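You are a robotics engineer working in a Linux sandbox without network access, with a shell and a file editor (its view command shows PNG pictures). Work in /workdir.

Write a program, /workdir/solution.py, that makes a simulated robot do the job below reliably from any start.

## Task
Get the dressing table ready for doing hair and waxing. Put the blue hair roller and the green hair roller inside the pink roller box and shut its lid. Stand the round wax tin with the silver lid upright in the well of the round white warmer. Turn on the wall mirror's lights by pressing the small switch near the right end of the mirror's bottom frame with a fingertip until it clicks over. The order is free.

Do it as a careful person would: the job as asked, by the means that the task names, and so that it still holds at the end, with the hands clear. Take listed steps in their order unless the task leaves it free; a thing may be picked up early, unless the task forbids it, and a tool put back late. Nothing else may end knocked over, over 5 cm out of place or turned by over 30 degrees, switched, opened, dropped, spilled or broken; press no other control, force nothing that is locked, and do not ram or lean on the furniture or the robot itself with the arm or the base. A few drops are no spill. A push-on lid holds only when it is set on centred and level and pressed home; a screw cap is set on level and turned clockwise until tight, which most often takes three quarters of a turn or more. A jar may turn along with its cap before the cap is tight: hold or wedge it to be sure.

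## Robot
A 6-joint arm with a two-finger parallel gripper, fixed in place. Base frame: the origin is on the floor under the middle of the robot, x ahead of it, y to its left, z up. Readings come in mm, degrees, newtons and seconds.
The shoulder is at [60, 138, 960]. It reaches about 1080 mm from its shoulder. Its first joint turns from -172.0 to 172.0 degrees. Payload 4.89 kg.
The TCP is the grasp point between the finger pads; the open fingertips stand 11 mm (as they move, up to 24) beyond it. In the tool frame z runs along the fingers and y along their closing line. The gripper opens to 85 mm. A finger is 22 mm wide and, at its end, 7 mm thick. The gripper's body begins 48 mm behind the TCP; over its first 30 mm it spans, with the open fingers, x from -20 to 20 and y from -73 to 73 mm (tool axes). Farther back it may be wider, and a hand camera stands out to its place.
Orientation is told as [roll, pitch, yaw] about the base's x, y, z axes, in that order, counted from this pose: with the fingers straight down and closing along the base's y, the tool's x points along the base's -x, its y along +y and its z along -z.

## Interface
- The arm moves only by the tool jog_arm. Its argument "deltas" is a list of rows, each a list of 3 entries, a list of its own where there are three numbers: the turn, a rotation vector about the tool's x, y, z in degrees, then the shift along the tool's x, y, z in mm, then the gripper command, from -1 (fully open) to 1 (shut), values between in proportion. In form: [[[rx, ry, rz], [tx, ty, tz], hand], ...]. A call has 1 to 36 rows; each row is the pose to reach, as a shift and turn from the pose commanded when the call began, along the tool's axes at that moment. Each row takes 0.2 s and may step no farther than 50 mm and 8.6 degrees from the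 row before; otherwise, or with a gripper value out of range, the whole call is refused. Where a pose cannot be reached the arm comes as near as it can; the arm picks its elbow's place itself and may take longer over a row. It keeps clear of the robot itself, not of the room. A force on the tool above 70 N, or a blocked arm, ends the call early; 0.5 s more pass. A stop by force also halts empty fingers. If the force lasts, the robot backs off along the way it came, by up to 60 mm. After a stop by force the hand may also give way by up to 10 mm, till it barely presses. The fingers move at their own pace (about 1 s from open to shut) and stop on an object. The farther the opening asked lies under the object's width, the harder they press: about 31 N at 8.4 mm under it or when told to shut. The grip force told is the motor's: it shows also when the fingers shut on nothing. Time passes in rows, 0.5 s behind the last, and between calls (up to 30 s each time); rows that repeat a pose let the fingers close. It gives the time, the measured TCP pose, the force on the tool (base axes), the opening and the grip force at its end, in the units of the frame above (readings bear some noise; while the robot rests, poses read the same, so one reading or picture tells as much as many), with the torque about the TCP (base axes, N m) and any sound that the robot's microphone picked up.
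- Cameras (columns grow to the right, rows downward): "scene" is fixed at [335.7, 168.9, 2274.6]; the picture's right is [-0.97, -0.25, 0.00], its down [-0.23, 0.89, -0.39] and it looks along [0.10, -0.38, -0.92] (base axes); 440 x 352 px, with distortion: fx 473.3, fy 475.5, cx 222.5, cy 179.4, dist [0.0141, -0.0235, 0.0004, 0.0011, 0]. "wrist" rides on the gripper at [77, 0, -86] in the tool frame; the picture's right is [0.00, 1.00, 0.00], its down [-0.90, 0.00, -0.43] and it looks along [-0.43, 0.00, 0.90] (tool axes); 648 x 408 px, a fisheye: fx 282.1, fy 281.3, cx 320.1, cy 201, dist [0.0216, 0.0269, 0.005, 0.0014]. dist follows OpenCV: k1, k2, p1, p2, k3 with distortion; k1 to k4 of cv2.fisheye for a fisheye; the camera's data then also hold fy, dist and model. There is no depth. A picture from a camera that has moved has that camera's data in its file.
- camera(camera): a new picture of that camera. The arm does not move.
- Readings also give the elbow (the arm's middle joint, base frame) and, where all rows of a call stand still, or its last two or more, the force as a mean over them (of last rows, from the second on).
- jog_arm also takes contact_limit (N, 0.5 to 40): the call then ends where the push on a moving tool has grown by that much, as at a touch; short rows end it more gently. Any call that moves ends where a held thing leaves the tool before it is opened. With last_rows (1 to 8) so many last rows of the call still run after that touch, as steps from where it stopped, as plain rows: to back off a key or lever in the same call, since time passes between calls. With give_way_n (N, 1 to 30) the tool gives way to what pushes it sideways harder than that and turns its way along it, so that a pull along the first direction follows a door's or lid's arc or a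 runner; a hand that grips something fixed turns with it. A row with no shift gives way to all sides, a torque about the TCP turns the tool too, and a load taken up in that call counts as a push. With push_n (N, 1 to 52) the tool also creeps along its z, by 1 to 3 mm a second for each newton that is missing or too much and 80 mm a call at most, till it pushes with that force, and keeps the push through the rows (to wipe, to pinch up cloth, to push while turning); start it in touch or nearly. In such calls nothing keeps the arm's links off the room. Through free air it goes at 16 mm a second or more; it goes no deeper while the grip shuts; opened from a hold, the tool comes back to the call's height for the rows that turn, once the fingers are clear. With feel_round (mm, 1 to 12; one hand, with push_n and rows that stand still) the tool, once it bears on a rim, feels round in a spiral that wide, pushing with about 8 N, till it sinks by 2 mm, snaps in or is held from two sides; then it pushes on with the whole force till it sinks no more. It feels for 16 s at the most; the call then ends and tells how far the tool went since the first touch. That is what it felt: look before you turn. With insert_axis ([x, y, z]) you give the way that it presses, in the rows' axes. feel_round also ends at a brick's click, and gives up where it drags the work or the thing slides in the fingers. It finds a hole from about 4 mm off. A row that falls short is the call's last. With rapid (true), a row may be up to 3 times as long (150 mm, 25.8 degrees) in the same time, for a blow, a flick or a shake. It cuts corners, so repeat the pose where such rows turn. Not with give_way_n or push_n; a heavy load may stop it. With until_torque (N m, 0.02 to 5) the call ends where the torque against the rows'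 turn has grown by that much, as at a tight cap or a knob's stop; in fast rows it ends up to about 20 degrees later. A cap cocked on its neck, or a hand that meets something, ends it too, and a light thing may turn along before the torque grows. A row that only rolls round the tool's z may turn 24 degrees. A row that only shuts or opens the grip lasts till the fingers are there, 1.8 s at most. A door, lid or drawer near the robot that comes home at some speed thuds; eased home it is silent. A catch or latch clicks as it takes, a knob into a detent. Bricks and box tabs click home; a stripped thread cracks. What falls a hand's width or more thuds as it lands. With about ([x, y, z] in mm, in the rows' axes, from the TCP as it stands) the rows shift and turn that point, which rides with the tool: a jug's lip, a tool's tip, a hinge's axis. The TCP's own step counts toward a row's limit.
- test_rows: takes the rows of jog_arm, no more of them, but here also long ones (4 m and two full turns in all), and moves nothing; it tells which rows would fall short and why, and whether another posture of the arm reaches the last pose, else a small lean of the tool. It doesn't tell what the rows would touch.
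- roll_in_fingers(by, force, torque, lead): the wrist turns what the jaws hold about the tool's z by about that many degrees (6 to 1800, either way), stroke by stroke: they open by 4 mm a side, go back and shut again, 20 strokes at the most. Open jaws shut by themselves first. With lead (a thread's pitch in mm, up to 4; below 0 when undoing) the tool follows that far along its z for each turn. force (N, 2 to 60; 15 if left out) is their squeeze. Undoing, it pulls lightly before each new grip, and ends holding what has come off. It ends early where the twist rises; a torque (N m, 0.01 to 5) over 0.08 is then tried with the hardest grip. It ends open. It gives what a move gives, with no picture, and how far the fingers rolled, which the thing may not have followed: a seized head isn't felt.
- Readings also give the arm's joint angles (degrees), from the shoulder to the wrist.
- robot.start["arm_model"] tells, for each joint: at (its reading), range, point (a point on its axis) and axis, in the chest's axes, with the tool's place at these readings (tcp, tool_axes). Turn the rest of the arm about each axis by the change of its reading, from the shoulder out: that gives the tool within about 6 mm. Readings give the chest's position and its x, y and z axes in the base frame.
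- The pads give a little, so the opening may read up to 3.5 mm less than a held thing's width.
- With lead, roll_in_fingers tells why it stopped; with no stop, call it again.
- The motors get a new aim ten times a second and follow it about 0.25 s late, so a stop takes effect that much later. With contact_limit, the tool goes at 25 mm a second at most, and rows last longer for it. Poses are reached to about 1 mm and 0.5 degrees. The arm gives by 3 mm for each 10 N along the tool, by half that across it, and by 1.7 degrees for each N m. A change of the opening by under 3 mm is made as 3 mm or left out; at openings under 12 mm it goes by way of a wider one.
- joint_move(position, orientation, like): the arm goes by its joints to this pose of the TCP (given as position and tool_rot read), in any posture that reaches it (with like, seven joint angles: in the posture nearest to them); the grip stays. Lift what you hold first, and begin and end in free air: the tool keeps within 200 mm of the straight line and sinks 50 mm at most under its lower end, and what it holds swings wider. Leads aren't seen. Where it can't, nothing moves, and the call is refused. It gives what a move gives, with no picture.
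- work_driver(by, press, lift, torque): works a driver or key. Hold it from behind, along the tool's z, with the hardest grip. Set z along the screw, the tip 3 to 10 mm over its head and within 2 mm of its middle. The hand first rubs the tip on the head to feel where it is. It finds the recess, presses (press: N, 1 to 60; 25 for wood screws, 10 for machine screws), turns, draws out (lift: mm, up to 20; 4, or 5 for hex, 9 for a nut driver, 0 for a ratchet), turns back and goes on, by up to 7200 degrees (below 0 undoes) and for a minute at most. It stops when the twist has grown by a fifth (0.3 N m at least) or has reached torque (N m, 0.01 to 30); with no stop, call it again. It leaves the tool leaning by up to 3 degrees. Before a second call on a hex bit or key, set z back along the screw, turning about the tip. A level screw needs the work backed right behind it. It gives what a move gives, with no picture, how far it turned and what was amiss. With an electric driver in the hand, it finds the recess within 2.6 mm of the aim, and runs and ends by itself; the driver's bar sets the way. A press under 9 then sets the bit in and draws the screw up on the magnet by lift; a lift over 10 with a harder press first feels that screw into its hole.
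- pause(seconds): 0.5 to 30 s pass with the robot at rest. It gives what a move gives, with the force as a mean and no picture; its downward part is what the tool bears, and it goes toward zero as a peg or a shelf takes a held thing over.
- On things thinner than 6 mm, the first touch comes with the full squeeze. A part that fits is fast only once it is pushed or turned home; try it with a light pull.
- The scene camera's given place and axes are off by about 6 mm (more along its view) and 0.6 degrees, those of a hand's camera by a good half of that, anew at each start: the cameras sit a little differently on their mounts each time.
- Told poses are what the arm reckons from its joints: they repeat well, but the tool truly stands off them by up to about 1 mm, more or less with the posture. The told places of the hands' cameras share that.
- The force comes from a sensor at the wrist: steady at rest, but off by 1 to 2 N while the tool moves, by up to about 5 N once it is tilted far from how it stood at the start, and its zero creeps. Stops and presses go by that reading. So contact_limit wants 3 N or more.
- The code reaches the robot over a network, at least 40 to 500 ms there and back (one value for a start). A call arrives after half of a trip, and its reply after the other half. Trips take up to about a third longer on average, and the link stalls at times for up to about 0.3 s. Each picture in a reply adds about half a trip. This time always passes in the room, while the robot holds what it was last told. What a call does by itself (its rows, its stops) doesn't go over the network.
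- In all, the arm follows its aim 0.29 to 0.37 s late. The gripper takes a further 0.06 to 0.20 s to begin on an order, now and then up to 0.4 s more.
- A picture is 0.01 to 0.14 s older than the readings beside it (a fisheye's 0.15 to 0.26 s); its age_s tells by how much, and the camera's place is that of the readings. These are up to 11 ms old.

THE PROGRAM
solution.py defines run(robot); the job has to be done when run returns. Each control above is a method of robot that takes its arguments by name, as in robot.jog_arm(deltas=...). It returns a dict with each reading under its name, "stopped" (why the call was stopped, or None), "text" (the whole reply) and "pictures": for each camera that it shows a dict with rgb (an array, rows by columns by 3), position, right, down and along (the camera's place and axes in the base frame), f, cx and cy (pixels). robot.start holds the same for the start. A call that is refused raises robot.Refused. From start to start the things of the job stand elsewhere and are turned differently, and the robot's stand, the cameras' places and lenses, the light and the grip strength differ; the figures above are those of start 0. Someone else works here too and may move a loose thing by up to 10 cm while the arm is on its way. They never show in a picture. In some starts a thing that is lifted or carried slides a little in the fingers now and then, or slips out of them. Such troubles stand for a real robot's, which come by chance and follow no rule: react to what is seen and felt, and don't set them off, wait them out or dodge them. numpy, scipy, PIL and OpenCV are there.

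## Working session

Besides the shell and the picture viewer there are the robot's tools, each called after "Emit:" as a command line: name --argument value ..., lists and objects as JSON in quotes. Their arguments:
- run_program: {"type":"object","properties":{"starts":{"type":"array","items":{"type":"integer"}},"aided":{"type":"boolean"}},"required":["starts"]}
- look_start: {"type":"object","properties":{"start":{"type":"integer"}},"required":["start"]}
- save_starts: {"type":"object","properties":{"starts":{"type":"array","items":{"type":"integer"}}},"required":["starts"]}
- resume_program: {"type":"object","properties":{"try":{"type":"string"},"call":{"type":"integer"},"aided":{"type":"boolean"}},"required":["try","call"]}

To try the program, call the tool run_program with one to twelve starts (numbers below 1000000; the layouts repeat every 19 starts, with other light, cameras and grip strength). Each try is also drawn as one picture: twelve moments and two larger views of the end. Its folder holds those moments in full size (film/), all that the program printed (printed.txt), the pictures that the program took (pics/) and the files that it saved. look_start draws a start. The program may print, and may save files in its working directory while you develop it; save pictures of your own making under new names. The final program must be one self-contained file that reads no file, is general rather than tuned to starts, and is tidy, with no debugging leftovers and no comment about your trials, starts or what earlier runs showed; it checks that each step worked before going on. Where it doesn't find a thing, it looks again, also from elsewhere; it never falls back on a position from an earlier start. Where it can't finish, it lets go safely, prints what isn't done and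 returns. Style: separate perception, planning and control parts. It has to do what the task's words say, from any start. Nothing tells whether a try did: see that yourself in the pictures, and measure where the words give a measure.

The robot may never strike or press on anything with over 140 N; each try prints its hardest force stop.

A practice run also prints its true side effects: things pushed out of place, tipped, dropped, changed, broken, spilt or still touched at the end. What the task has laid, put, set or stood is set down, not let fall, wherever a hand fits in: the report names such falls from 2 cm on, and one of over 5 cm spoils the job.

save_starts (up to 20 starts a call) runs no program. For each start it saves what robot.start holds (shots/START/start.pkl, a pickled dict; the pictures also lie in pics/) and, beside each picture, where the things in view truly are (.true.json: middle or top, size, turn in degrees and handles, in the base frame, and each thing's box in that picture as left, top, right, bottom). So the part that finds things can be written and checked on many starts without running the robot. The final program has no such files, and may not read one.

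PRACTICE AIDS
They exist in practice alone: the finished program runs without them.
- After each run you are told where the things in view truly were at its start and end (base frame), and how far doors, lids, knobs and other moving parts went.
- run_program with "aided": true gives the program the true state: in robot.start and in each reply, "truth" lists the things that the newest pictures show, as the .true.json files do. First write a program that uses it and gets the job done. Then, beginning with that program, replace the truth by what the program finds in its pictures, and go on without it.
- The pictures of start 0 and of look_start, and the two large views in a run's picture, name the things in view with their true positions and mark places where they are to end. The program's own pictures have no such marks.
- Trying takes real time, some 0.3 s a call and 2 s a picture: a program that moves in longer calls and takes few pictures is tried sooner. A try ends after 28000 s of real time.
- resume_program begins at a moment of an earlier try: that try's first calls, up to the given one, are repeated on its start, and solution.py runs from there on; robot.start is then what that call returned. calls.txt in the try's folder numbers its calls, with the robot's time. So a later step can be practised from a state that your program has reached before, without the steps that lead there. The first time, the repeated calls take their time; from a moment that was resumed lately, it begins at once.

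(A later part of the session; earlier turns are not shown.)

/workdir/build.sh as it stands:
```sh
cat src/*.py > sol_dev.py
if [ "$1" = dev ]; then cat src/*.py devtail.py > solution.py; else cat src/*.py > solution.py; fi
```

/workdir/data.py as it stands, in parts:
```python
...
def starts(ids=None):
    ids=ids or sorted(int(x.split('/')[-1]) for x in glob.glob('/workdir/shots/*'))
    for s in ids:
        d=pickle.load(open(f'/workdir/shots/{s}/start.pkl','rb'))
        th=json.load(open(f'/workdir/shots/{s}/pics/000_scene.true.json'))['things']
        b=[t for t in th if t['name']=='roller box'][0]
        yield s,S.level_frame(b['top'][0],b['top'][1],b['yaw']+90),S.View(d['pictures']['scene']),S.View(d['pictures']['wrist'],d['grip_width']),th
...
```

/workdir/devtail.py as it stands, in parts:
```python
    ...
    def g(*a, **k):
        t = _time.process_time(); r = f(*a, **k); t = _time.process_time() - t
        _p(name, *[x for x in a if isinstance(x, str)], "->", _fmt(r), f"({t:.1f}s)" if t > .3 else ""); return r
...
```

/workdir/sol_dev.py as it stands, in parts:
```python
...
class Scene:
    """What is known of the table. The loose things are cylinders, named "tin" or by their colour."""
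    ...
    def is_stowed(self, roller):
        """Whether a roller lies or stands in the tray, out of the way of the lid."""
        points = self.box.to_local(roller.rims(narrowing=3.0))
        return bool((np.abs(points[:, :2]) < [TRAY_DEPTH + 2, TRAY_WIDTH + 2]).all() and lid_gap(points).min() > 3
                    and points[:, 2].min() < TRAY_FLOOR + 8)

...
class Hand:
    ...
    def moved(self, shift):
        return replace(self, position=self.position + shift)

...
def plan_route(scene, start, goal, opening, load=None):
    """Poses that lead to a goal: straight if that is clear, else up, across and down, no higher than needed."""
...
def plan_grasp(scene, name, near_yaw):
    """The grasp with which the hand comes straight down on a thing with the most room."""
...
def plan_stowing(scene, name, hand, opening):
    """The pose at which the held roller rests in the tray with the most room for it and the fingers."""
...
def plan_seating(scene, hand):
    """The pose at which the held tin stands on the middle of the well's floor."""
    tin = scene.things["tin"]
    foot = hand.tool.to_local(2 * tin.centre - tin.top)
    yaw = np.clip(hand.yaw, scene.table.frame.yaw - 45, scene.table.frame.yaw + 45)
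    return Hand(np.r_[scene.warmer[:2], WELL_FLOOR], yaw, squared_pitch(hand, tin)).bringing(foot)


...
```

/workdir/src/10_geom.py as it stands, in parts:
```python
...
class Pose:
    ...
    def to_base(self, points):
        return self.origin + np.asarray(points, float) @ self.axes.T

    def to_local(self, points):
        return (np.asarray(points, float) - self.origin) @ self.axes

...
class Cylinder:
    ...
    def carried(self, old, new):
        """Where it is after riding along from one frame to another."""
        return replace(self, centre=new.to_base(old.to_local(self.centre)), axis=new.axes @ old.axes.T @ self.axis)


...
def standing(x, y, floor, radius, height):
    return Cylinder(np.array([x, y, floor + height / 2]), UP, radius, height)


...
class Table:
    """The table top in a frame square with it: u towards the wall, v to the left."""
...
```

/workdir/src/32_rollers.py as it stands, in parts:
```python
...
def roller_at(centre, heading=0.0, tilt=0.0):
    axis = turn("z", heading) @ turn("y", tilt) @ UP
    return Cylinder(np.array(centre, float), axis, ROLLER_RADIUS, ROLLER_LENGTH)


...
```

```bash
cd /workdir && cat src/40_plan.py src/50_control.py
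```

```text
# ======================================================================================
# Planning
# ======================================================================================

HOVER_Z = TABLE_Z + 135.0
PAD_DEPTH = 14.0  # how far from the fingertips' end a thing is gripped
RELEASE_PLAY = 12.0  # how much the fingers open to let go
AMPLE, TIGHT = 15.0, 1.5  # gaps beside the hand: the one aimed for and the least allowed


class Setback(Exception):
    """A step did not go as planned."""


@dataclass
class Hand:
    """A pose of the TCP whose closing line is level; negative pitch points the fingers ahead."""
    position: np.ndarray
    yaw: float
    pitch: float = 0.0

    @classmethod
    def of(cls, tool):
        yaw = np.degrees(np.arctan2(-tool.axes[0, 1], tool.axes[1, 1]))
        ahead, _, rise = turn("z", -yaw) @ tool.axes[:, 2]
        return cls(tool.origin, yaw, np.degrees(np.arctan2(-ahead, -rise)))

    @classmethod
    def within(cls, frame, place, yaw=0.0, pitch=0.0):
        return cls(frame.to_base(place), frame.yaw + yaw, pitch)

    @property
    def tool(self):
        return Pose(self.position, turn("z", self.yaw) @ turn("y", self.pitch) @ FINGERS_DOWN)

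    def moved(self, shift):
        return replace(self, position=self.position + shift)

    def at_height(self, height):
        return replace(self, position=np.r_[self.position[:2], height])

    def bringing(self, point):
        """The pose that brings a point of the tool frame to this pose's position."""
        return self.moved(-self.tool.axes @ point)

    def towards(self, goal, step, swing=7.0):
        """Poses on the straight way to a goal, no more than a step and a swing apart."""
        yaw, pitch = goal.yaw - self.yaw, goal.pitch - self.pitch
        count = max(np.linalg.norm(goal.position - self.position) / step, np.hypot(yaw, pitch) / swing, 1)
        return [Hand(self.position + (goal.position - self.position) * share, self.yaw + yaw * share, self.pitch + pitch * share)
                for share in np.linspace(0, 1, int(np.ceil(count)) + 1)[1:]]


@dataclass
class Grasp:
    hand: Hand
    width: float  # of the thing between the pads
    opening: float  # on the way down to it


def hand_points(opening):
    """Points on the fingers, body, camera and wrist, in the tool frame."""
    blocks = [*hand_blocks(opening), np.array([(38, -35, -135), (105, 35, -72)])]
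    grids = [lattice(*(np.linspace(a, b, 3) for a, b in zip(low, high))) for low, high in blocks]
    half = np.linspace(0, 9, 4) + opening / 2
    tips = lattice(np.linspace(-11, 11, 7), np.r_[half, -half], [tip_reach(opening)])
    wrist = [circle(np.array([0, 0, z]), radius, count=12)[0] for z, radius in ((-165, 46), (-205, 62), (-280, 62))]
    return np.vstack([*grids, tips, *wrist])


def obstacles(scene, without=None):
    """All that the hand must not touch. Whatever lies beyond the table's left and back edges counts as solid."""
    table, box, far = scene.table, scene.box, 3000.0
    wall_u, wall_v = TRAY_DEPTH + TRAY_WALL + 1, TRAY_WIDTH + TRAY_WALL + 1
    shapes = [Block(table.frame, (-far, -far, 0), (far, far, TABLE_Z)),
              Block(table.frame, (-far, table.left + 15, 0), (far, far, far)),
              Block(table.frame, (table.front + TABLE_DEPTH - 25, -far, 0), (far, far, far)),
              Block(box, (BOX_FRONT, -BOX_SIDE, TABLE_Z), (BOX_BACK, BOX_SIDE, TRAY_FLOOR)),
              Block(box, (BOX_FRONT - 22, -72, TABLE_Z), (BOX_FRONT, -38, LEDGE_TOP - 8)),
              Block(lid_frame(box, scene.lid_angle), (-LID_LENGTH - LID_TAB, -BOX_SIDE, 0), (0, BOX_SIDE, LID_HEIGHT))]
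    for side in (-1, 1):
        (u0, u1), (v0, v1) = sorted((side * TRAY_DEPTH, side * wall_u)), sorted((side * TRAY_WIDTH, side * wall_v))
        shapes += [Block(box, (u0, -wall_v, TRAY_FLOOR), (u1, wall_v, TRAY_RIM)),
                   Block(box, (-wall_u, v0, TRAY_FLOOR), (wall_u, v1, TRAY_RIM))]
    if scene.warmer is not None:
        shapes += [standing(*scene.warmer[:2], TABLE_Z, WARMER_RADIUS + 3, WARMER_TOP - TABLE_Z),
                   Block(level_frame(*scene.warmer[:2], table.frame.yaw), (-WARMER_RADIUS - 24, -14, TABLE_Z), (0, 14, TABLE_Z + 54))]
    return shapes + [thing for name, thing in scene.things.items() if name != without]


def gaps(shapes, clouds):
    """The least distance of each cloud of points from each shape: clouds by shapes."""
    return np.stack([shape.distance(clouds).min(axis=-1) for shape in shapes], axis=-1)


def crowding(gap):
    """The cost of these gaps: nothing where all are ample, a great deal where one is too tight."""
    return (np.maximum(AMPLE - gap, 0) ** 2).sum(axis=-1) + 1e4 * np.maximum(TIGHT - gap, 0).sum(axis=-1)


def lookouts(scene):
    """Poses from which the hand camera sees the box and the table round it."""
    return [Hand.within(scene.box, place, yaw, pitch) for place, yaw, pitch in (
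        ((-170, -110, TABLE_Z + 320), 0, 10), ((-60, -130, TABLE_Z + 300), 0, 10), ((-190, -10, TABLE_Z + 260), 20, 5),
        ((-130, -300, TABLE_Z + 300), 0, 10), ((40, -200, TABLE_Z + 300), -20, -10), ((-100, -520, TABLE_Z + 320), 0, 0))]


def tray_lookouts(scene):
    return [Hand.within(scene.box, (u, v, TABLE_Z + 220)) for u, v in ((-10, -10), (-40, -60), (10, 30))]


def well_lookouts(scene):
    return [Hand(scene.warmer + scene.table.frame.axes @ offset, scene.table.frame.yaw + yaw)
            for offset, yaw in (((0, 0, 110), 0), ((50, -30, 150), -30), ((20, 0, 190), 30))]


def plan_route(scene, start, goal, opening, load=None):
    """Poses that lead to a goal: straight if that is clear, else up, across and down, no higher than needed."""
    points = hand_points(opening)
    if load is not None:
        points = np.vstack([points, start.tool.to_local(scene.things[load].skin())])
    shapes = obstacles(scene, without=load)

    def gap(first, last):
        return gaps(shapes, np.array([hand.tool.to_base(points) for hand in [first, *first.towards(last, 15, 10)]])).min()

    if gap(start, goal) > 2 * AMPLE:
        return [goal]
    best = None
    for height in max(start.position[2], goal.position[2]) + np.arange(0, 200, 8.0):
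        route = [start.at_height(height), goal.at_height(height), goal]
        room = min(gap(*route[:2]), AMPLE - 2)
        if best is None or room > best[0] + 0.5:
            best = room, route
        if room >= AMPLE - 2:
            break
    if best[0] < 0:
        raise Setback("there is no clear way for the hand")
    return best[1]


def grips(thing, square):
    """Ways to grip a thing: the place, the hand's yaw, the width there, and a cost for the less sure ways."""
    if thing.upright:
        depths = (16, 9) if thing.radius > ROLLER_RADIUS else (12,)
        return [(thing.top - depth * thing.axis, yaw, 2 * thing.radius, 30 * (depths[0] - depth))
                for depth in depths for yaw in square + np.arange(-100, 101, 10)]
    heading, middle = np.degrees(np.arctan2(thing.axis[1], thing.axis[0])), thing.centre + 3 * UP
    ways = [(middle + along * thing.axis, yaw, 2 * thing.radius, 1.5 * abs(along))
            for along in (0, -10, 10, -19, 19) for yaw in heading + 180 * np.arange(-2, 3)]
    if abs(thing.axis[2]) < 0.2:
        ways += [(middle, yaw, thing.length, 80) for yaw in heading + 90 + 180 * np.arange(-2, 2)]
    return [way for way in ways if abs(way[1] - square) <= 125]


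def plan_grasp(scene, name, near_yaw):
    """The grasp with which the hand comes straight down on a thing with the most room."""
    pitches, plays = ((0,), (24,)) if name == "tin" else ((0, -12, 12, -22, 22), (24, 12))
    grasps, likings = [], []
    for place, yaw, width, doubt in grips(scene.things[name], scene.table.frame.yaw):
        for pitch, play in lattice(pitches, plays):
            hand = Hand(place, yaw, pitch).bringing([0, 0, tip_reach(width) - PAD_DEPTH])
            grasps.append(Grasp(hand, width, min(width + play, FULL_OPENING)))
            likings.append(doubt + 0.1 * abs(yaw - near_yaw) + 1.2 * abs(pitch) + 6 * (plays[0] - play))
    points = {opening: hand_points(opening) for opening in {grasp.opening for grasp in grasps}}
    clouds = np.array([grasp.hand.tool.to_base(points[grasp.opening]) for grasp in grasps])
    gap = np.min([gaps(obstacles(scene, without=name), clouds + rise * UP) for rise in (0, 18, 45)], axis=0)
    best = np.argmin(crowding(gap) + likings)
    if gap[best].min() < 0.3:
        raise Setback("there is no room for the fingers")
    return grasps[best]


def squared_pitch(hand, thing):
    """The pitch nearest to straight down at which a held thing stands upright or lies level."""
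    across, between_pads, along = thing.axis @ hand.tool.axes
    return 0.0 if abs(between_pads) > 0.7 else (45 - np.degrees(np.arctan2(across, along))) % 90 - 45


def plan_stowing(scene, name, hand, opening):
    """The pose at which the held roller rests in the tray with the most room for it and the fingers."""
    roller, box = scene.things[name], scene.box
    pitch, centre = squared_pitch(hand, roller), hand.tool.to_local(roller.centre)
    body, fingers = hand.tool.to_local(roller.skin()[::2]), hand_points(opening)
    shapes, options, costs = obstacles(scene, without=name), [], []
    spots = lattice(np.arange(-36, 37, 6), np.arange(-72, 73, 6), [0])
    for yaw in (0, -45, 45, -90, 90):
        pose = Hand.within(box, (0, 0, 0), yaw, pitch).bringing(centre)
        pose = pose.moved(UP * (TRAY_FLOOR - pose.tool.to_base(body)[:, 2].min()))
        lid_room = lid_gap(box.to_local(pose.tool.to_base(body)) + spots[:, None]).min(axis=1)
        fitting, lid_room = spots[lid_room > 8], lid_room[lid_room > 8]
        cloud = np.vstack([pose.tool.to_base(body) + (TIGHT + 1) * UP, pose.tool.to_base(fingers)])
        gap = gaps(shapes, cloud + (fitting @ box.axes.T)[:, None])
        options += [(pose.moved(box.axes @ spot), least) for spot, least in zip(fitting, gap.min(axis=1))]
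        # Keeping left of the middle, by the rollers already there, leaves the wider room for the next one.
        liking = 0.1 * abs(pose.yaw - hand.yaw) + 0.1 * abs(yaw) + 0.15 * np.abs(fitting[:, 1] - 30)
        costs += list(crowding(np.c_[gap, lid_room]) + liking)
    if not costs or options[np.argmin(costs)][1] < 0.3:
        raise Setback("there is no room in the box")
    return options[np.argmin(costs)][0]


def plan_seating(scene, hand):
    """The pose at which the held tin stands on the middle of the well's floor."""
    tin = scene.things["tin"]
    foot = hand.tool.to_local(2 * tin.centre - tin.top)
    yaw = np.clip(hand.yaw, scene.table.frame.yaw - 45, scene.table.frame.yaw + 45)
    return Hand(np.r_[scene.warmer[:2], WELL_FLOOR], yaw, squared_pitch(hand, tin)).bringing(foot)


LID_PITCH = -25.0  # leans the hand away from the wall and the mirror


def pushing_edge(frame, place):
    """The pose in which the lowest edge of the shut, leaning fingertips is at a place."""
    return Hand(place, frame.yaw, LID_PITCH).bringing([11, 0, tip_reach(0)])


def plan_lid_stroke(box):
    """Poses that draw the lid by its tab from behind its open place until it is nearly shut."""
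    tab = [-LID_LENGTH - 7, 0, LID_HEIGHT + 1]
    return [pushing_edge(box, lid_frame(box, angle).to_base(tab)) for angle in np.linspace(LID_OPEN + 8, 5, 18)]


def plan_lid_press(box):
    """The pose in which the fingertips just touch the front of the shut lid."""
    return pushing_edge(box, lid_frame(box, 0).to_base([-LID_LENGTH + 20, 0, LID_HEIGHT]))


def mirror_lookouts(table):
    """Pairs of poses, one over the other, from which the hand camera faces the wall."""
    return [[Hand.within(table.frame, (table.front + 220, table.left - TABLE_WIDTH / 2 + aside, TABLE_Z + rise), pitch=-60)
             for rise in rises] for aside, rises in ((0, (370, 490)), (-130, (330, 450)), (130, (420, 540)))]


def switch_lookouts(mirror, switch):
    return [Hand(switch + mirror.axes @ offset, mirror.yaw, -65) for offset in ((-115, -30, 25), (-150, -45, 35), (-130, 30, 30))]


def fingertip_pose(mirror, place):
    """The pose in which the shut fingertips, pointing at the mirror, end at a place."""
    return Hand(place, mirror.yaw, -78).bringing([0, 0, tip_reach(0) + 2.3])


# ======================================================================================
# Control
# ======================================================================================

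ROW_TIME, MOST_ROWS = 0.2, 36
FAST, CARRYING, SLOW, CREEPING = 220.0, 140.0, 25.0, 8.0  # speeds


class Arm:
    """Turns hand poses into robot calls and keeps the latest readings."""

    def __init__(self, robot):
        self.robot, self.asked, self.mounts = robot, FULL_OPENING, []
        self._note(robot.start)

    def _note(self, reading):
        axes = Rotation.from_euler("xyz", reading["tool_rot"], degrees=True).as_matrix() @ FINGERS_DOWN
        self.tool = Pose(np.array(reading["position"], float), axes)
        self.hand, self.width = Hand.of(self.tool), reading["grip_width"]
        self.force = np.array(reading.get("mean force") or reading["ft_force"], float)
        self.clicked = "heard:" in reading["text"] and "click" in reading["text"].split("heard:")[1]

    def _follow(self, hands, touch=None):
        """Pass through these poses, one to a row. True if a touch ended the motion."""
        limit = {} if touch is None else {"contact_limit": touch}
        grip = float(np.clip(1 - 2 * self.asked / FULL_OPENING, -1, 1))
        for first in range(0, len(hands), MOST_ROWS):
            rows = [[Rotation.from_matrix(self.tool.axes.T @ hand.tool.axes).as_rotvec(degrees=True).tolist(),
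                     self.tool.to_local(hand.position).tolist(), grip] for hand in hands[first:first + MOST_ROWS]]
            try:
                reading = self.robot.jog_arm(deltas=rows, **limit)
            except self.robot.Refused as refusal:
                raise Setback(f"a motion was refused: {refusal}") from refusal
            self._note(reading)
            if reading["stopped"] and limit and "as was asked" in reading["stopped"]:
                return True
            if reading["stopped"]:
                raise Setback(reading["stopped"])
        if np.linalg.norm(self.tool.origin - hands[-1].position) > 8:
            raise Setback("the arm fell short of its goal")
        return False

    def _path(self, legs):
        hands = [self.hand]
        for goal, speed in legs:
            hands += hands[-1].towards(goal, speed * ROW_TIME)
        return hands[1:]

    def move(self, *goals, speed=FAST, opening=None):
        """Go through these poses in free air and come to rest."""
        self.asked = self.asked if opening is None else opening
        self._follow(self._path([(goal, speed) for goal in goals]) + [goals[-1]] * 2)

    def feel(self, *goals, speed=SLOW, touch=4.0):
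        """Go through these poses until something is touched; tells whether it was."""
        return self._follow(self._path([(goal, speed) for goal in goals]), touch)

    def land(self, goal, beyond, touch=4.0):
        """Go straight to a pose, creeping at last and up to some way beyond it.

        Gives how far short of the pose the touch came, or None if there was none.
        """
        way = goal.position - self.hand.position
        ahead = unit(way)
        legs = [(goal.moved(-ahead * min(7.0, np.linalg.norm(way))), SLOW), (goal.moved(ahead * beyond), CREEPING)]
        return (goal.position - self.hand.position) @ ahead if self._follow(self._path(legs), touch) else None

    def set_opening(self, opening):
        self.asked = opening
        self._follow([self.hand] * 3)

    def holds(self, width):
        return self.asked < width - 4 and abs(self.width - width + 1) < 4.5

    def view_of(self, picture):
        """A hand picture as a view. The first few with open fingers tell how the camera really sits."""
        if self.width > FULL_OPENING - 1 and len(self.mounts) < 3:
            mount = find_mount(View(picture, self.width))
            self.mounts += [] if mount is None else [mount]
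        return View(picture, self.width, np.median(self.mounts or [np.zeros(6)], axis=0))

    def look(self):
        return self.view_of(self.robot.camera(camera="wrist")["pictures"]["wrist"])

    def look_from_above(self):
        return View(self.robot.camera(camera="scene")["pictures"]["scene"])
```

```bash
cd /workdir && cat src/60_job.py; cat t9.py data.py ed.py
```

```text
# ======================================================================================
# The job
# ======================================================================================

class Job:
    """The steps of the job. Each looks first, acts, checks its result and raises Setback if that is wanting."""

    def __init__(self, robot):
        self.arm, self.start = Arm(robot), robot.start
        self.scene, self.tray_known = None, False
        self.held, self.fallen = None, set()  # the name and the grasp of the thing in the fingers; things that slipped
        self.unlit_glare, self.switch_clicked = None, False

    # ---- getting about and looking ----

    def travel(self, goal, opening=FULL_OPENING):
        self.arm.move(*plan_route(self.scene, self.arm.hand, goal, FULL_OPENING), opening=opening)

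    def look_from(self, pose):
        self.travel(pose)
        return self.arm.look()

    def sight_box(self):
        """The box's rough frame, from the first pictures or from more with the hand turned about."""
        pictures, first = self.start["pictures"], self.arm.hand
        box = spot_box([View(pictures["scene"]), self.arm.view_of(pictures["wrist"])])
        for yaw, pitch in ((0, -20), (45, -20), (-45, -20), (90, -15), (-90, -15)):
            if box is not None:
                break
            self.arm.move(Hand(first.position, yaw, pitch))
            box = spot_box([self.arm.look_from_above(), self.arm.look()])
        if box is None:
            raise Setback("the roller box is not to be seen")
        return box

    def survey(self):
        """Find the box, the table, the warmer and the loose things."""
        scene = Scene(None, self.sight_box())
        for pose in lookouts(scene):
            self.arm.move(pose)
            view = self.arm.look()
            if scene.refit_box(view) is not None and scene.table is None:
                scene.table = find_table(view, scene.box)
            if scene.table is not None:
                self.scene = scene
                scene.warmer = find_warmer(view, scene.table)
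                scene.refresh(view)
                if scene.warmer is not None:
                    return
        if self.scene is None:
            raise Setback("the table is not to be made out")

    def search(self, name):
        """Find a loose thing afresh, from one lookout after another."""
        self.scene.things.pop(name, None)
        for pose in lookouts(self.scene) + tray_lookouts(self.scene):
            view = self.look_from(pose)
            self.scene.refresh(view, but=name)
            if self.scene.find(view, name) is not None:
                return
        raise Setback("it is not to be seen")

    # ---- handling loose things ----

    def hover_over(self, name):
        """Come to rest over a thing, following it if it has moved, and give the grasp for it."""
        yaw = self.scene.table.frame.yaw
        for _ in range(5):
            expected = self.scene.things[name]
            over = plan_grasp(self.scene, name, yaw).hand.at_height(max(HOVER_Z, expected.top[2] + 75))
            view = self.look_from(over)
            self.scene.refresh(view, but=name)
            thing, yaw = self.scene.find(view, name), over.yaw
            if thing is None:
                self.search(name)
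            elif np.linalg.norm(thing.centre - expected.centre) < 12:
                return plan_grasp(self.scene, name, yaw)
        raise Setback("it was not where it had been seen")

    def take(self, name, grasp):
        """Come down on a thing from above, grip it, and feel its weight just off the ground."""
        arm = self.arm
        clear = grasp.hand.at_height(self.scene.things[name].rims()[:, 2].max() + tip_reach(grasp.opening) + 10)
        arm.move(grasp.hand.at_height(arm.hand.position[2]), clear, speed=CARRYING, opening=grasp.opening)
        unloaded = arm.force
        if arm.feel(grasp.hand):
            raise Setback("the fingers met something on the way down")
        arm.set_opening(grasp.width - 10)
        if not arm.holds(grasp.width):
            raise Setback("the fingers did not close on it")
        self.held = name, grasp
        self.move_held(arm.hand.moved(6 * UP), speed=SLOW)
        load = arm.force - unloaded + (TIN_WEIGHT if name == "tin" else 0) * UP
        if abs(load[2]) > 2 or np.linalg.norm(load) > 4:
            raise Setback("it does not hang freely and whole in the fingers")

    def move_held(self, *goals, speed):
        name, before = self.held[0], self.arm.tool
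        try:
            self.arm.move(*goals, speed=speed)
        finally:
            self.scene.things[name] = self.scene.things[name].carried(before, self.arm.tool)
        if not self.arm.holds(self.held[1].width):
            raise Setback("it slipped out of the fingers")

    def carry(self, goal):
        """Take the held thing to a pose and look at it there. Gives the view and how far it has shifted in the fingers."""
        arm, name = self.arm, self.held[0]
        self.move_held(*plan_route(self.scene, arm.hand, goal, arm.width, load=name), speed=CARRYING)
        view, expected = arm.look(), self.scene.things[name]
        seen = find_held_tin(view, expected) if name == "tin" else find_held_roller(view, name, expected)
        self.scene.things[name] = seen = seen or expected
        return view, np.linalg.norm(seen.centre - expected.centre) + np.linalg.norm(seen.axis - expected.axis) * seen.length / 2

    def set_down(self, goal, slack):
        """Lower the held thing until it rests and let go. False, and lifted again, if it stops more than a slack too high."""
        arm, (name, grasp) = self.arm, self.held
        above = goal.at_height(arm.hand.position[2])
        self.move_held(above, speed=CARRYING)
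        short = arm.land(goal, beyond=8)
        self.scene.things[name] = self.scene.things[name].carried(above.tool, arm.tool)
        if short is None or short > slack or not arm.holds(grasp.width):
            self.move_held(above, speed=2 * SLOW)
            return False
        self.release(7 if name == "tin" else RELEASE_PLAY)
        return True

    def release(self, play):
        """Open the fingers by this much and draw them up off the thing."""
        arm = self.arm
        arm.set_opening(min(arm.width + play, FULL_OPENING))
        self.held = None
        arm.move(arm.hand.moved(45 * UP), speed=3 * SLOW)

    def put_back(self):
        """Lower the held thing to where it came from or, failing that, straight down."""
        arm, (name, grasp) = self.arm, self.held
        if arm.holds(grasp.width) and np.linalg.norm(arm.hand.position - grasp.hand.position) > 15:
            with suppress(Setback):
                self.carry(grasp.hand.moved(30 * UP))
        if arm.holds(grasp.width):
            with suppress(Setback):
                arm.land(arm.hand.at_height(min(grasp.hand.position[2], arm.hand.position[2] - 2)), beyond=60)
        if not arm.holds(grasp.width):
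            self.fallen.add(name)
        del self.scene.things[name]
        self.held = None

    def let_go(self):
        """After a setback: put down what is held and draw the hand clear."""
        arm = self.arm
        if self.held is not None:
            self.put_back()
        if arm.hand.pitch < -45:
            arm.move(arm.hand.moved(-50 * arm.tool.axes[:, 2]), speed=3 * SLOW)
        elif arm.hand.position[2] < HOVER_Z + 80:
            self.release(RELEASE_PLAY)

    def has_fallen(self, name):
        """Tells, once, that a thing slipped: even if it fell into its place, it is then set down there properly."""
        fell = name in self.fallen
        self.fallen.discard(name)
        return fell

    # ---- the steps ----

    def inspect_tray(self, expecting=None):
        """See exactly where the box stands and what is in it, from more sides if an expected roller is not made out."""
        scene = self.scene
        for pose in tray_lookouts(scene):
            view = self.look_from(pose)
            box = scene.refit_box(view)
            scene.refresh(view, but=expecting)
            roller = expecting and scene.find(view, expecting)
            if box is not None and (expecting is None or roller is not None and scene.is_stowed(roller)):
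                return
        raise Setback("the box is not to be made out" if expecting is None else "it is not seen inside the box")

    def lower_into_tray(self, colour):
        scene, arm = self.scene, self.arm
        place = plan_stowing(scene, colour, arm.hand, arm.width + RELEASE_PLAY)
        for _ in range(5):
            view, shift = self.carry(place.moved((TRAY_RIM - TRAY_FLOOR + AMPLE) * UP))
            if scene.box_has_moved(view):
                raise Setback("the box has been moved")
            if shift > 6:
                place = plan_stowing(scene, colour, arm.hand, arm.width + RELEASE_PLAY)
            elif self.set_down(place, slack=12):
                return
        raise Setback("it did not come to rest in the box")

    def stow_roller(self, colour):
        scene, fell = self.scene, self.has_fallen(colour)
        if colour not in scene.things:
            self.search(colour)
        if fell or not scene.is_stowed(scene.things[colour]):
            if not self.tray_known:
                self.inspect_tray()
            self.tray_known = False
            grasp = self.hover_over(colour)
            if fell or not scene.is_stowed(scene.things[colour]):
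                self.take(colour, grasp)
                self.lower_into_tray(colour)
        del scene.things[colour]
        self.inspect_tray(expecting=colour)
        self.tray_known = True

    def shut_lid(self):
        scene, arm = self.scene, self.arm
        stroke, press = plan_lid_stroke(scene.box), plan_lid_press(scene.box)
        over_tab = stroke[0].moved(-55 * stroke[0].tool.axes[:, 2])
        self.travel(over_tab, opening=0.0)
        if arm.feel(stroke[0]):
            raise Setback("the fingers met something behind the lid")
        arm.move(*stroke[1:-3], speed=3 * SLOW)
        arm.feel(*stroke[-3:], touch=8.0)
        arm.move(arm.hand.moved(25 * UP), press.at_height(arm.hand.position[2] + 25), speed=CARRYING)
        short = arm.land(press, beyond=12, touch=8.0)
        arm.move(press.moved(50 * UP), speed=CARRYING)
        view = self.look_from(tray_lookouts(scene)[0].moved(40 * UP))
        if short is None or short > 4 or lid_cover(view, scene.box, 0) <= lid_cover(view, scene.box, LID_OPEN):
            raise Setback("the lid did not come down all the way")
        scene.lid_angle = 0.0

    def lower_into_well(self):
        scene, arm = self.scene, self.arm
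        for _ in range(3):
            view, _ = self.carry(plan_seating(scene, arm.hand).moved((WARMER_TOP - WELL_FLOOR + AMPLE) * UP))
            rim = fit_warmer(view, scene.warmer, hidden=scene.things["tin"])
            if rim is None:
                raise Setback("the warmer is not where it was seen")
            scene.warmer = rim
            if self.set_down(plan_seating(scene, arm.hand), slack=22):
                return
        raise Setback("it did not go down into the well")

    def seat_tin(self):
        scene = self.scene
        self.locate_warmer()
        self.search("tin")
        if self.has_fallen("tin") or not scene.is_seated(scene.things["tin"]):
            self.take("tin", self.hover_over("tin"))
            self.lower_into_well()
        for pose in well_lookouts(scene):
            tin = scene.find(self.look_from(pose), "tin")
            if tin is not None and scene.is_seated(tin):
                return
        raise Setback("it is not seen standing in the well")

    def locate_warmer(self):
        for pose in lookouts(self.scene):
            rim = find_warmer(self.look_from(pose), self.scene.table)
            if rim is not None:
                self.scene.warmer = rim
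                return
        raise Setback("the warmer is not to be seen")

    def find_switch(self):
        """The mirror's frame, the switch's foot, and the pose and view from which that was seen close up."""
        for poses in mirror_lookouts(self.scene.table):
            views = [self.look_from(pose) for pose in poses]
            mirror = find_mirror(views, self.scene.table)
            rough = None if mirror is None else find_switch(views[0], mirror)
            for pose in [] if rough is None else switch_lookouts(mirror, rough):
                view = self.look_from(pose)
                switch = find_switch(view, mirror)
                if switch is not None:
                    return mirror, switch, pose, view
        raise Setback("the mirror's switch is not to be seen")

    def flip_switch(self, mirror, switch, side):
        """Push the switch's lever over from one side (1: the left) with a fingertip; tells whether it clicked."""
        arm, ahead, aside = self.arm, mirror.axes[:, 0], side * mirror.axes[:, 1]
        beside = fingertip_pose(mirror, switch + 32 * aside)
        arm.move(beside.moved(-40 * ahead), beside.moved(-22 * ahead), opening=0.0)
        short = arm.land(beside, beyond=15)
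        if short is None:
            raise Setback("the fingertip did not find the mirror's frame")
        beside = beside.moved(-(short + 5) * ahead)
        arm.move(beside, speed=SLOW)
        for gap in np.arange(14, -3, -2.0):
            blocked = arm.feel(beside.moved((gap - 32) * aside), speed=2 * CREEPING, touch=7.0)
            clicked = arm.clicked
            if clicked or blocked or arm.force @ aside > 8:
                break
        arm.move(beside, beside.moved(-50 * ahead), speed=3 * SLOW)
        return clicked

    def light_mirror(self):
        mirror, switch, pose, view = self.find_switch()
        self.unlit_glare = self.unlit_glare or glare(view, mirror)
        for side in (1, -1):
            self.switch_clicked = self.switch_clicked or self.flip_switch(mirror, switch, side)
            if glare(self.look_from(pose), mirror) > 1.12 * self.unlit_glare:
                return
        raise Setback("the bulbs are not seen to be lit")

    def attempt(self, what, step, *details, tries=3):
        """Try a step a few times, letting go safely after each setback; tells whether it worked."""
        for _ in range(tries):
            try:
                step(*details)
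                return True
            except Setback as setback:
                print(f"{what}: {setback}")
            try:
                self.let_go()
            except Setback as setback:
                print(f"letting go: {setback}")
        return False


def run(robot):
    job = Job(robot)
    if not job.attempt("survey", job.survey, tries=2):
        print("Not done: rollers, lid, wax tin and mirror lights.")
        return
    rollers = {f"{colour} roller": (job.stow_roller, colour) for colour in ROLLERS_TO_STOW}
    left = {**rollers, "lid": (job.shut_lid,), "wax tin": (job.seat_tin,), "mirror lights": (job.light_mirror,)}
    # A step that fails comes up again after the others, which may have made room for it.
    for _ in range(4):
        for what, step in list(left.items()):
            if not (what == "lid" and rollers.keys() & left.keys()) and job.attempt(what, *step):
                del left[what]
    job.attempt("withdrawing", job.travel, lookouts(job.scene)[0])
    print("Not done: " + ", ".join(left) + "." if left else "All done.")
from data import *
import time
np.set_printoptions(precision=0,suppress=True,linewidth=170)
for s,F,sc,w,th in starts(list(range(19))):
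    scene=S.Scene(S.Table(F,-317,127),F,warmer=F.to_base([13,-210,865]))
    scene.things={'tin':S.standing(*F.to_base([-207,-130,0])[:2],780,37.7,75),'pink':S.roller_at(F.to_base([23,0,860])),'purple':S.roller_at(F.to_base([23,60,860]))}
    for c,t in zip(('blue','green'),[t for t in th if t['name']=='hair roller']): scene.things[c]=S.roller_at(t['centre'])
    out=[];t0=time.time()
    for c in ('blue','green'):
        g,o=S.plan_grasp(scene,c,F.yaw); p=S.plan_stowing(scene,c,g); r=S.plan_route(scene,g,p.moved(31*S.UP),32,c)
        out.append(f"{F.to_local(g.position)} y{g.yaw-F.yaw:.0f} p{g.pitch:.0f} o{o:.0f} -> {F.to_local(p.position)} y{p.yaw-F.yaw:.0f} p{p.pitch:.0f} h{r[0].position[2]:.0f}")
        scene.things[c]=scene.things[c].carried(g.tool,p.tool); assert scene.is_stowed(scene.things[c]) and scene.things[c].upright
    g,o=S.plan_grasp(scene,'tin',F.yaw); p=S.plan_seating(scene,g)
    print(s,*out,F.to_local(g.position),F.to_local(p.position),round(time.time()-t0,1))
import pickle,glob,numpy as np,cv2,json,importlib
import sol_dev as S
from scipy.spatial.transform import Rotation as Rot
def tool(x): return S.Pose(np.array(x['position'],float),Rot.from_euler('xyz',x['tool_rot'],degrees=True).as_matrix()@S.FINGERS_DOWN)
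def sets():
    for f in sorted(glob.glob('/workdir/runs/006_*/log.pkl')):
        d=pickle.load(open(f,'rb')); F=S.level_frame(d['o'][0],d['o'][1],d['a'])
        V={n:S.View(p,l['grip_width']) for n,l,p,t in d['log']}
        yield f.split('/')[-2],F,V,d
def starts(ids=None):
    ids=ids or sorted(int(x.split('/')[-1]) for x in glob.glob('/workdir/shots/*'))
    for s in ids:
        d=pickle.load(open(f'/workdir/shots/{s}/start.pkl','rb'))
        th=json.load(open(f'/workdir/shots/{s}/pics/000_scene.true.json'))['things']
        b=[t for t in th if t['name']=='roller box'][0]
        yield s,S.level_frame(b['top'][0],b['top'][1],b['yaw']+90),S.View(d['pictures']['scene']),S.View(d['pictures']['wrist'],d['grip_width']),th
def show(v,g=150): return np.ascontiguousarray(np.clip(v.rgb[:,:,::-1]*g,0,255).astype(np.uint8))
def grid(ims,cols,name='a',sc=1):
    ims=list(ims)
    while len(ims)%cols: ims.append(np.zeros_like(ims[0]))
    im=np.vstack([np.hstack(ims[i:i+cols]) for i in range(0,len(ims),cols)])
    if sc!=1: im=cv2.resize(im,None,fx=sc,fy=sc,interpolation=cv2.INTER_AREA if sc<1 else cv2.INTER_CUBIC)
    cv2.imwrite(f'/workdir/v/{name}.png',im)
def ortho(v,F,z,ur,vr,res=1.,img=None):
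    u,w=np.meshgrid(np.arange(ur[1],ur[0],-res),np.arange(vr[1],vr[0],-res),indexing='ij')
    px=v.project(F.to_base(np.stack([u,w,np.full(u.shape,z)],-1)))
    return v.sample(show(v) if img is None else img,px).astype(np.uint8)
def load(path,opening=None,mount=None):
    p=json.load(open(path[:-4]+'.json')); p['rgb']=cv2.imread(path)[:,:,::-1]; v=S.View(p,opening,np.zeros(6) if mount is None else mount)
    return v if mount is None else v.mounted(mount)
def frame_of(s):
    th=json.load(open(f'/workdir/shots/{s%19}/pics/000_scene.true.json'))['things']
    b=[t for t in th if t['name']=='roller box'][0]
    return S.level_frame(b['top'][0],b['top'][1],b['yaw']+90)
def runpics(run):
    """(call number -> path) for the wrist pictures of a run, the frame, and the mount."""
    import re
    ps=sorted(glob.glob(f'/workdir/runs/{run}/pics/*_wrist.png')); s=int(run.split('start')[1])
    calls=[int(l.split()[0]) for l in open(f'/workdir/runs/{run}/calls.txt') if 'camera' in l]
    m=S.find_mount(load(ps[0],85))
    return dict(zip([0]+calls,ps)),frame_of(s),m
def crop(v,centre,col=None,shapes=(),sc=3,size=300):
    p=v.project(centre); h=size/2; A=np.float32([[sc,0,h-sc*p[0]],[0,sc,h-sc*p[1]]])
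    im=cv2.warpAffine(np.clip(np.sqrt(v.rgb[:,:,::-1])*200,0,255).astype(np.uint8),A,(size,size),flags=cv2.INTER_CUBIC)
    for m,c in ((~v.clear,(255,128,0)),)+(((v.colour(col)>0.5,(0,255,255)),) if col else ()):
        cs,_=cv2.findContours(cv2.warpAffine(m.astype(np.uint8),A,(size,size),flags=cv2.INTER_NEAREST),cv2.RETR_LIST,cv2.CHAIN_APPROX_NONE); cv2.drawContours(im,cs,-1,c,1)
    for r in shapes:
        for q in v.project(r.rims()): cv2.circle(im,tuple(int(x) for x in (A@[*q,1]).round()),1,(0,0,255),-1)
    return im
def sub(path,*pairs):
    path='/workdir/src/'+path; s=open(path).read()
    for a,b in zip(pairs[::2],pairs[1::2]):
        assert s.count(a)==1,(path,s.count(a),a[:80]); s=s.replace(a,b)
    open(path,'w').write(s)
def between(path,a,b,new):
    path='/workdir/src/'+path; s=open(path).read(); i=s.index(a); j=s.index(b,i) if b else len(s)
    open(path,'w').write(s[:i]+new+s[j:])
```

```bash
cd /workdir && sed -i '/^DBG=0$/d; /if DBG:/d' src/32_rollers.py && sh build.sh dev && cat > t9.py <<'E'
from data import *
import time
np.set_printoptions(precision=0,suppress=True,linewidth=170)
for s,F,sc,w,th in starts(list(range(19))):
    scene=S.Scene(S.Table(F,-317,127),F,warmer=F.to_base([13,-210,865]))
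    scene.things={'tin':S.standing(*F.to_base([-207,-130,0])[:2],780,37.7,75),'rose':S.roller_at(F.to_base([23,0,860])),'purple':S.roller_at(F.to_base([23,60,860]))}
    for c,t in zip(('blue','green'),[t for t in th if t['name']=='hair roller']): scene.things[c]=S.roller_at(t['centre'])
    out=[];t0=time.time()
    for c in ('blue','green'):
        G=S.plan_grasp(scene,c,F.yaw); g=G.hand; p=S.plan_stowing(scene,c,g,43); r=S.plan_route(scene,g,p.moved(31*S.UP),32,c)
        out.append(f"{F.to_local(g.position)} y{g.yaw-F.yaw:.0f} p{g.pitch:.0f} o{G.opening:.0f} -> {F.to_local(p.position)} y{p.yaw-F.yaw:.0f} p{p.pitch:.0f} h{r[0].position[2]:.0f}")
        scene.things[c]=scene.things[c].carried(g.tool,p.tool); assert scene.is_stowed(scene.things[c]) and scene.things[c].upright
    G=S.plan_grasp(scene,'tin',F.yaw); g=G.hand; p=S.plan_seating(scene,g)
    print(s,*out,F.to_local(g.position),F.to_local(p.position),round(time.time()-t0,1))
E
python3 t9.py
```

```text
0 [-178.  -11.  840.] y0 p0 o56 -> [-24.  30. 889.] y0 p0 h920 [-140.   94.  839.] y90 p-12 o56 -> [-25. -31. 888.] y45 p-12 h967 [-207. -130.  840.] [  13. -210.  875.] 4.5
1 [-134.    5.  840.] y-20 p0 o56 -> [-24.  30. 889.] y0 p0 h920 [-133.  -76.  840.] y20 p0 o56 -> [-24. -48. 889.] y0 p0 h920 [-207. -130.  840.] [  13. -210.  875.] 4.1
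2 [-281.    3.  840.] y0 p0 o56 -> [-24.  30. 889.] y0 p0 h920 [-191.  -37.  840.] y40 p0 o56 -> [-24. -30. 889.] y45 p0 h920 [-207. -130.  840.] [  13. -210.  875.] 4.2
3 [-140.  -12.  840.] y-10 p0 o56 -> [-24.  30. 889.] y0 p0 h920 [-104. -157.  840.] y-10 p0 o56 -> [-24. -48. 889.] y0 p0 h920 [-207. -130.  840.] [  13. -210.  875.] 4.0
4 [-135.   62.  840.] y0 p0 o56 -> [-24.  30. 889.] y0 p0 h920 [-288. -111.  840.] y0 p0 o56 -> [-24. -48. 889.] y0 p0 h928 [-207. -130.  840.] [  13. -210.  875.] 5.0
5 [-221.   80.  839.] y60 p-12 o56 -> [-26.  30. 888.] y0 p-12 h919 [-258.  -53.  840.] y-20 p0 o56 -> [-24. -48. 889.] y0 p0 h920 [-207. -130.  840.] [  13. -210.  875.] 3.7
6 [-175.   53.  840.] y0 p0 o56 -> [-24.  30. 889.] y0 p0 h920 [-288.  -91.  840.] y0 p0 o56 -> [-24. -48. 889.] y0 p0 h928 [-207. -130.  840.] [  13. -210.  875.] 3.9
7 [-191.   34.  840.] y0 p0 o56 -> [-24.  30. 889.] y0 p0 h920 [-139.    6.  840.] y-10 p0 o56 -> [-24. -48. 889.] y0 p0 h920 [-207. -130.  840.] [  13. -210.  875.] 3.9
8 [-272.   64.  840.] y0 p0 o56 -> [-24.  30. 889.] y0 p0 h920 [-127.   -2.  839.] y-20 p12 o56 -> [-23. -55. 888.] y-45 p12 h919 [-207. -130.  840.] [  13. -210.  875.] 3.9
9 [-148.   68.  840.] y40 p0 o56 -> [-24.  30. 889.] y0 p0 h920 [-152.  -53.  840.] y20 p0 o56 -> [-24. -48. 889.] y0 p0 h920 [-207. -130.  840.] [  13. -210.  875.] 3.6
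10 [-245.   71.  839.] y40 p-12 o56 -> [-26.  30. 888.] y0 p-12 h919 [-263.  -23.  840.] y0 p0 o56 -> [-24. -48. 889.] y0 p0 h920 [-207. -130.  840.] [  13. -210.  875.] 3.9
11 [-192.  -49.  840.] y70 p0 o56 -> [-24.  30. 889.] y0 p0 h920 [-231.    9.  840.] y0 p0 o56 -> [-24. -48. 889.] y0 p0 h920 [-207. -130.  840.] [  13. -210.  875.] 4.0
12 [-185.  -23.  840.] y30 p0 o56 -> [-24.  30. 889.] y0 p0 h920 [-278. -112.  840.] y0 p0 o56 -> [-24. -48. 889.] y0 p0 h928 [-207. -130.  840.] [  13. -210.  875.] 4.0
13 [-280.   69.  840.] y40 p0 o56 -> [-24.  30. 889.] y0 p0 h920 [-132.   20.  840.] y0 p0 o56 -> [-24. -48. 889.] y0 p0 h920 [-207. -130.  840.] [  13. -210.  875.] 4.6
14 [-156.   78.  839.] y60 p-12 o56 -> [-26.  30. 888.] y0 p-12 h919 [-175.  -25.  840.] y20 p0 o56 -> [-24. -48. 889.] y0 p0 h920 [-207. -130.  840.] [  13. -210.  875.] 4.1
15 [-277.  -81.  840.] y-10 p0 o56 -> [-24.  30. 889.] y0 p0 h920 [-223.  -42.  840.] y-50 p0 o56 -> [-24. -48. 889.] y0 p0 h920 [-207. -130.  840.] [  13. -210.  875.] 4.2
16 [-151.   -9.  840.] y0 p0 o56 -> [-24.  30. 889.] y0 p0 h920 [-213.   23.  840.] y0 p0 o56 -> [-24. -48. 889.] y0 p0 h920 [-207. -130.  840.] [  13. -210.  875.] 4.1
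17 [-177.   91.  839.] y70 p-12 o56 -> [-26.  30. 888.] y0 p-12 h919 [-296. -192.  840.] y0 p0 o56 -> [-24. -48. 889.] y0 p0 h928 [-207. -130.  840.] [  13. -210.  875.] 3.8
18 [-180.  -46.  840.] y40 p0 o56 -> [-24.  30. 889.] y0 p0 h920 [-271.   70.  839.] y40 p-12 o56 -> [-25. -31. 888.] y45 p-12 h919 [-207. -130.  840.] [  13. -210.  875.] 3.8
```

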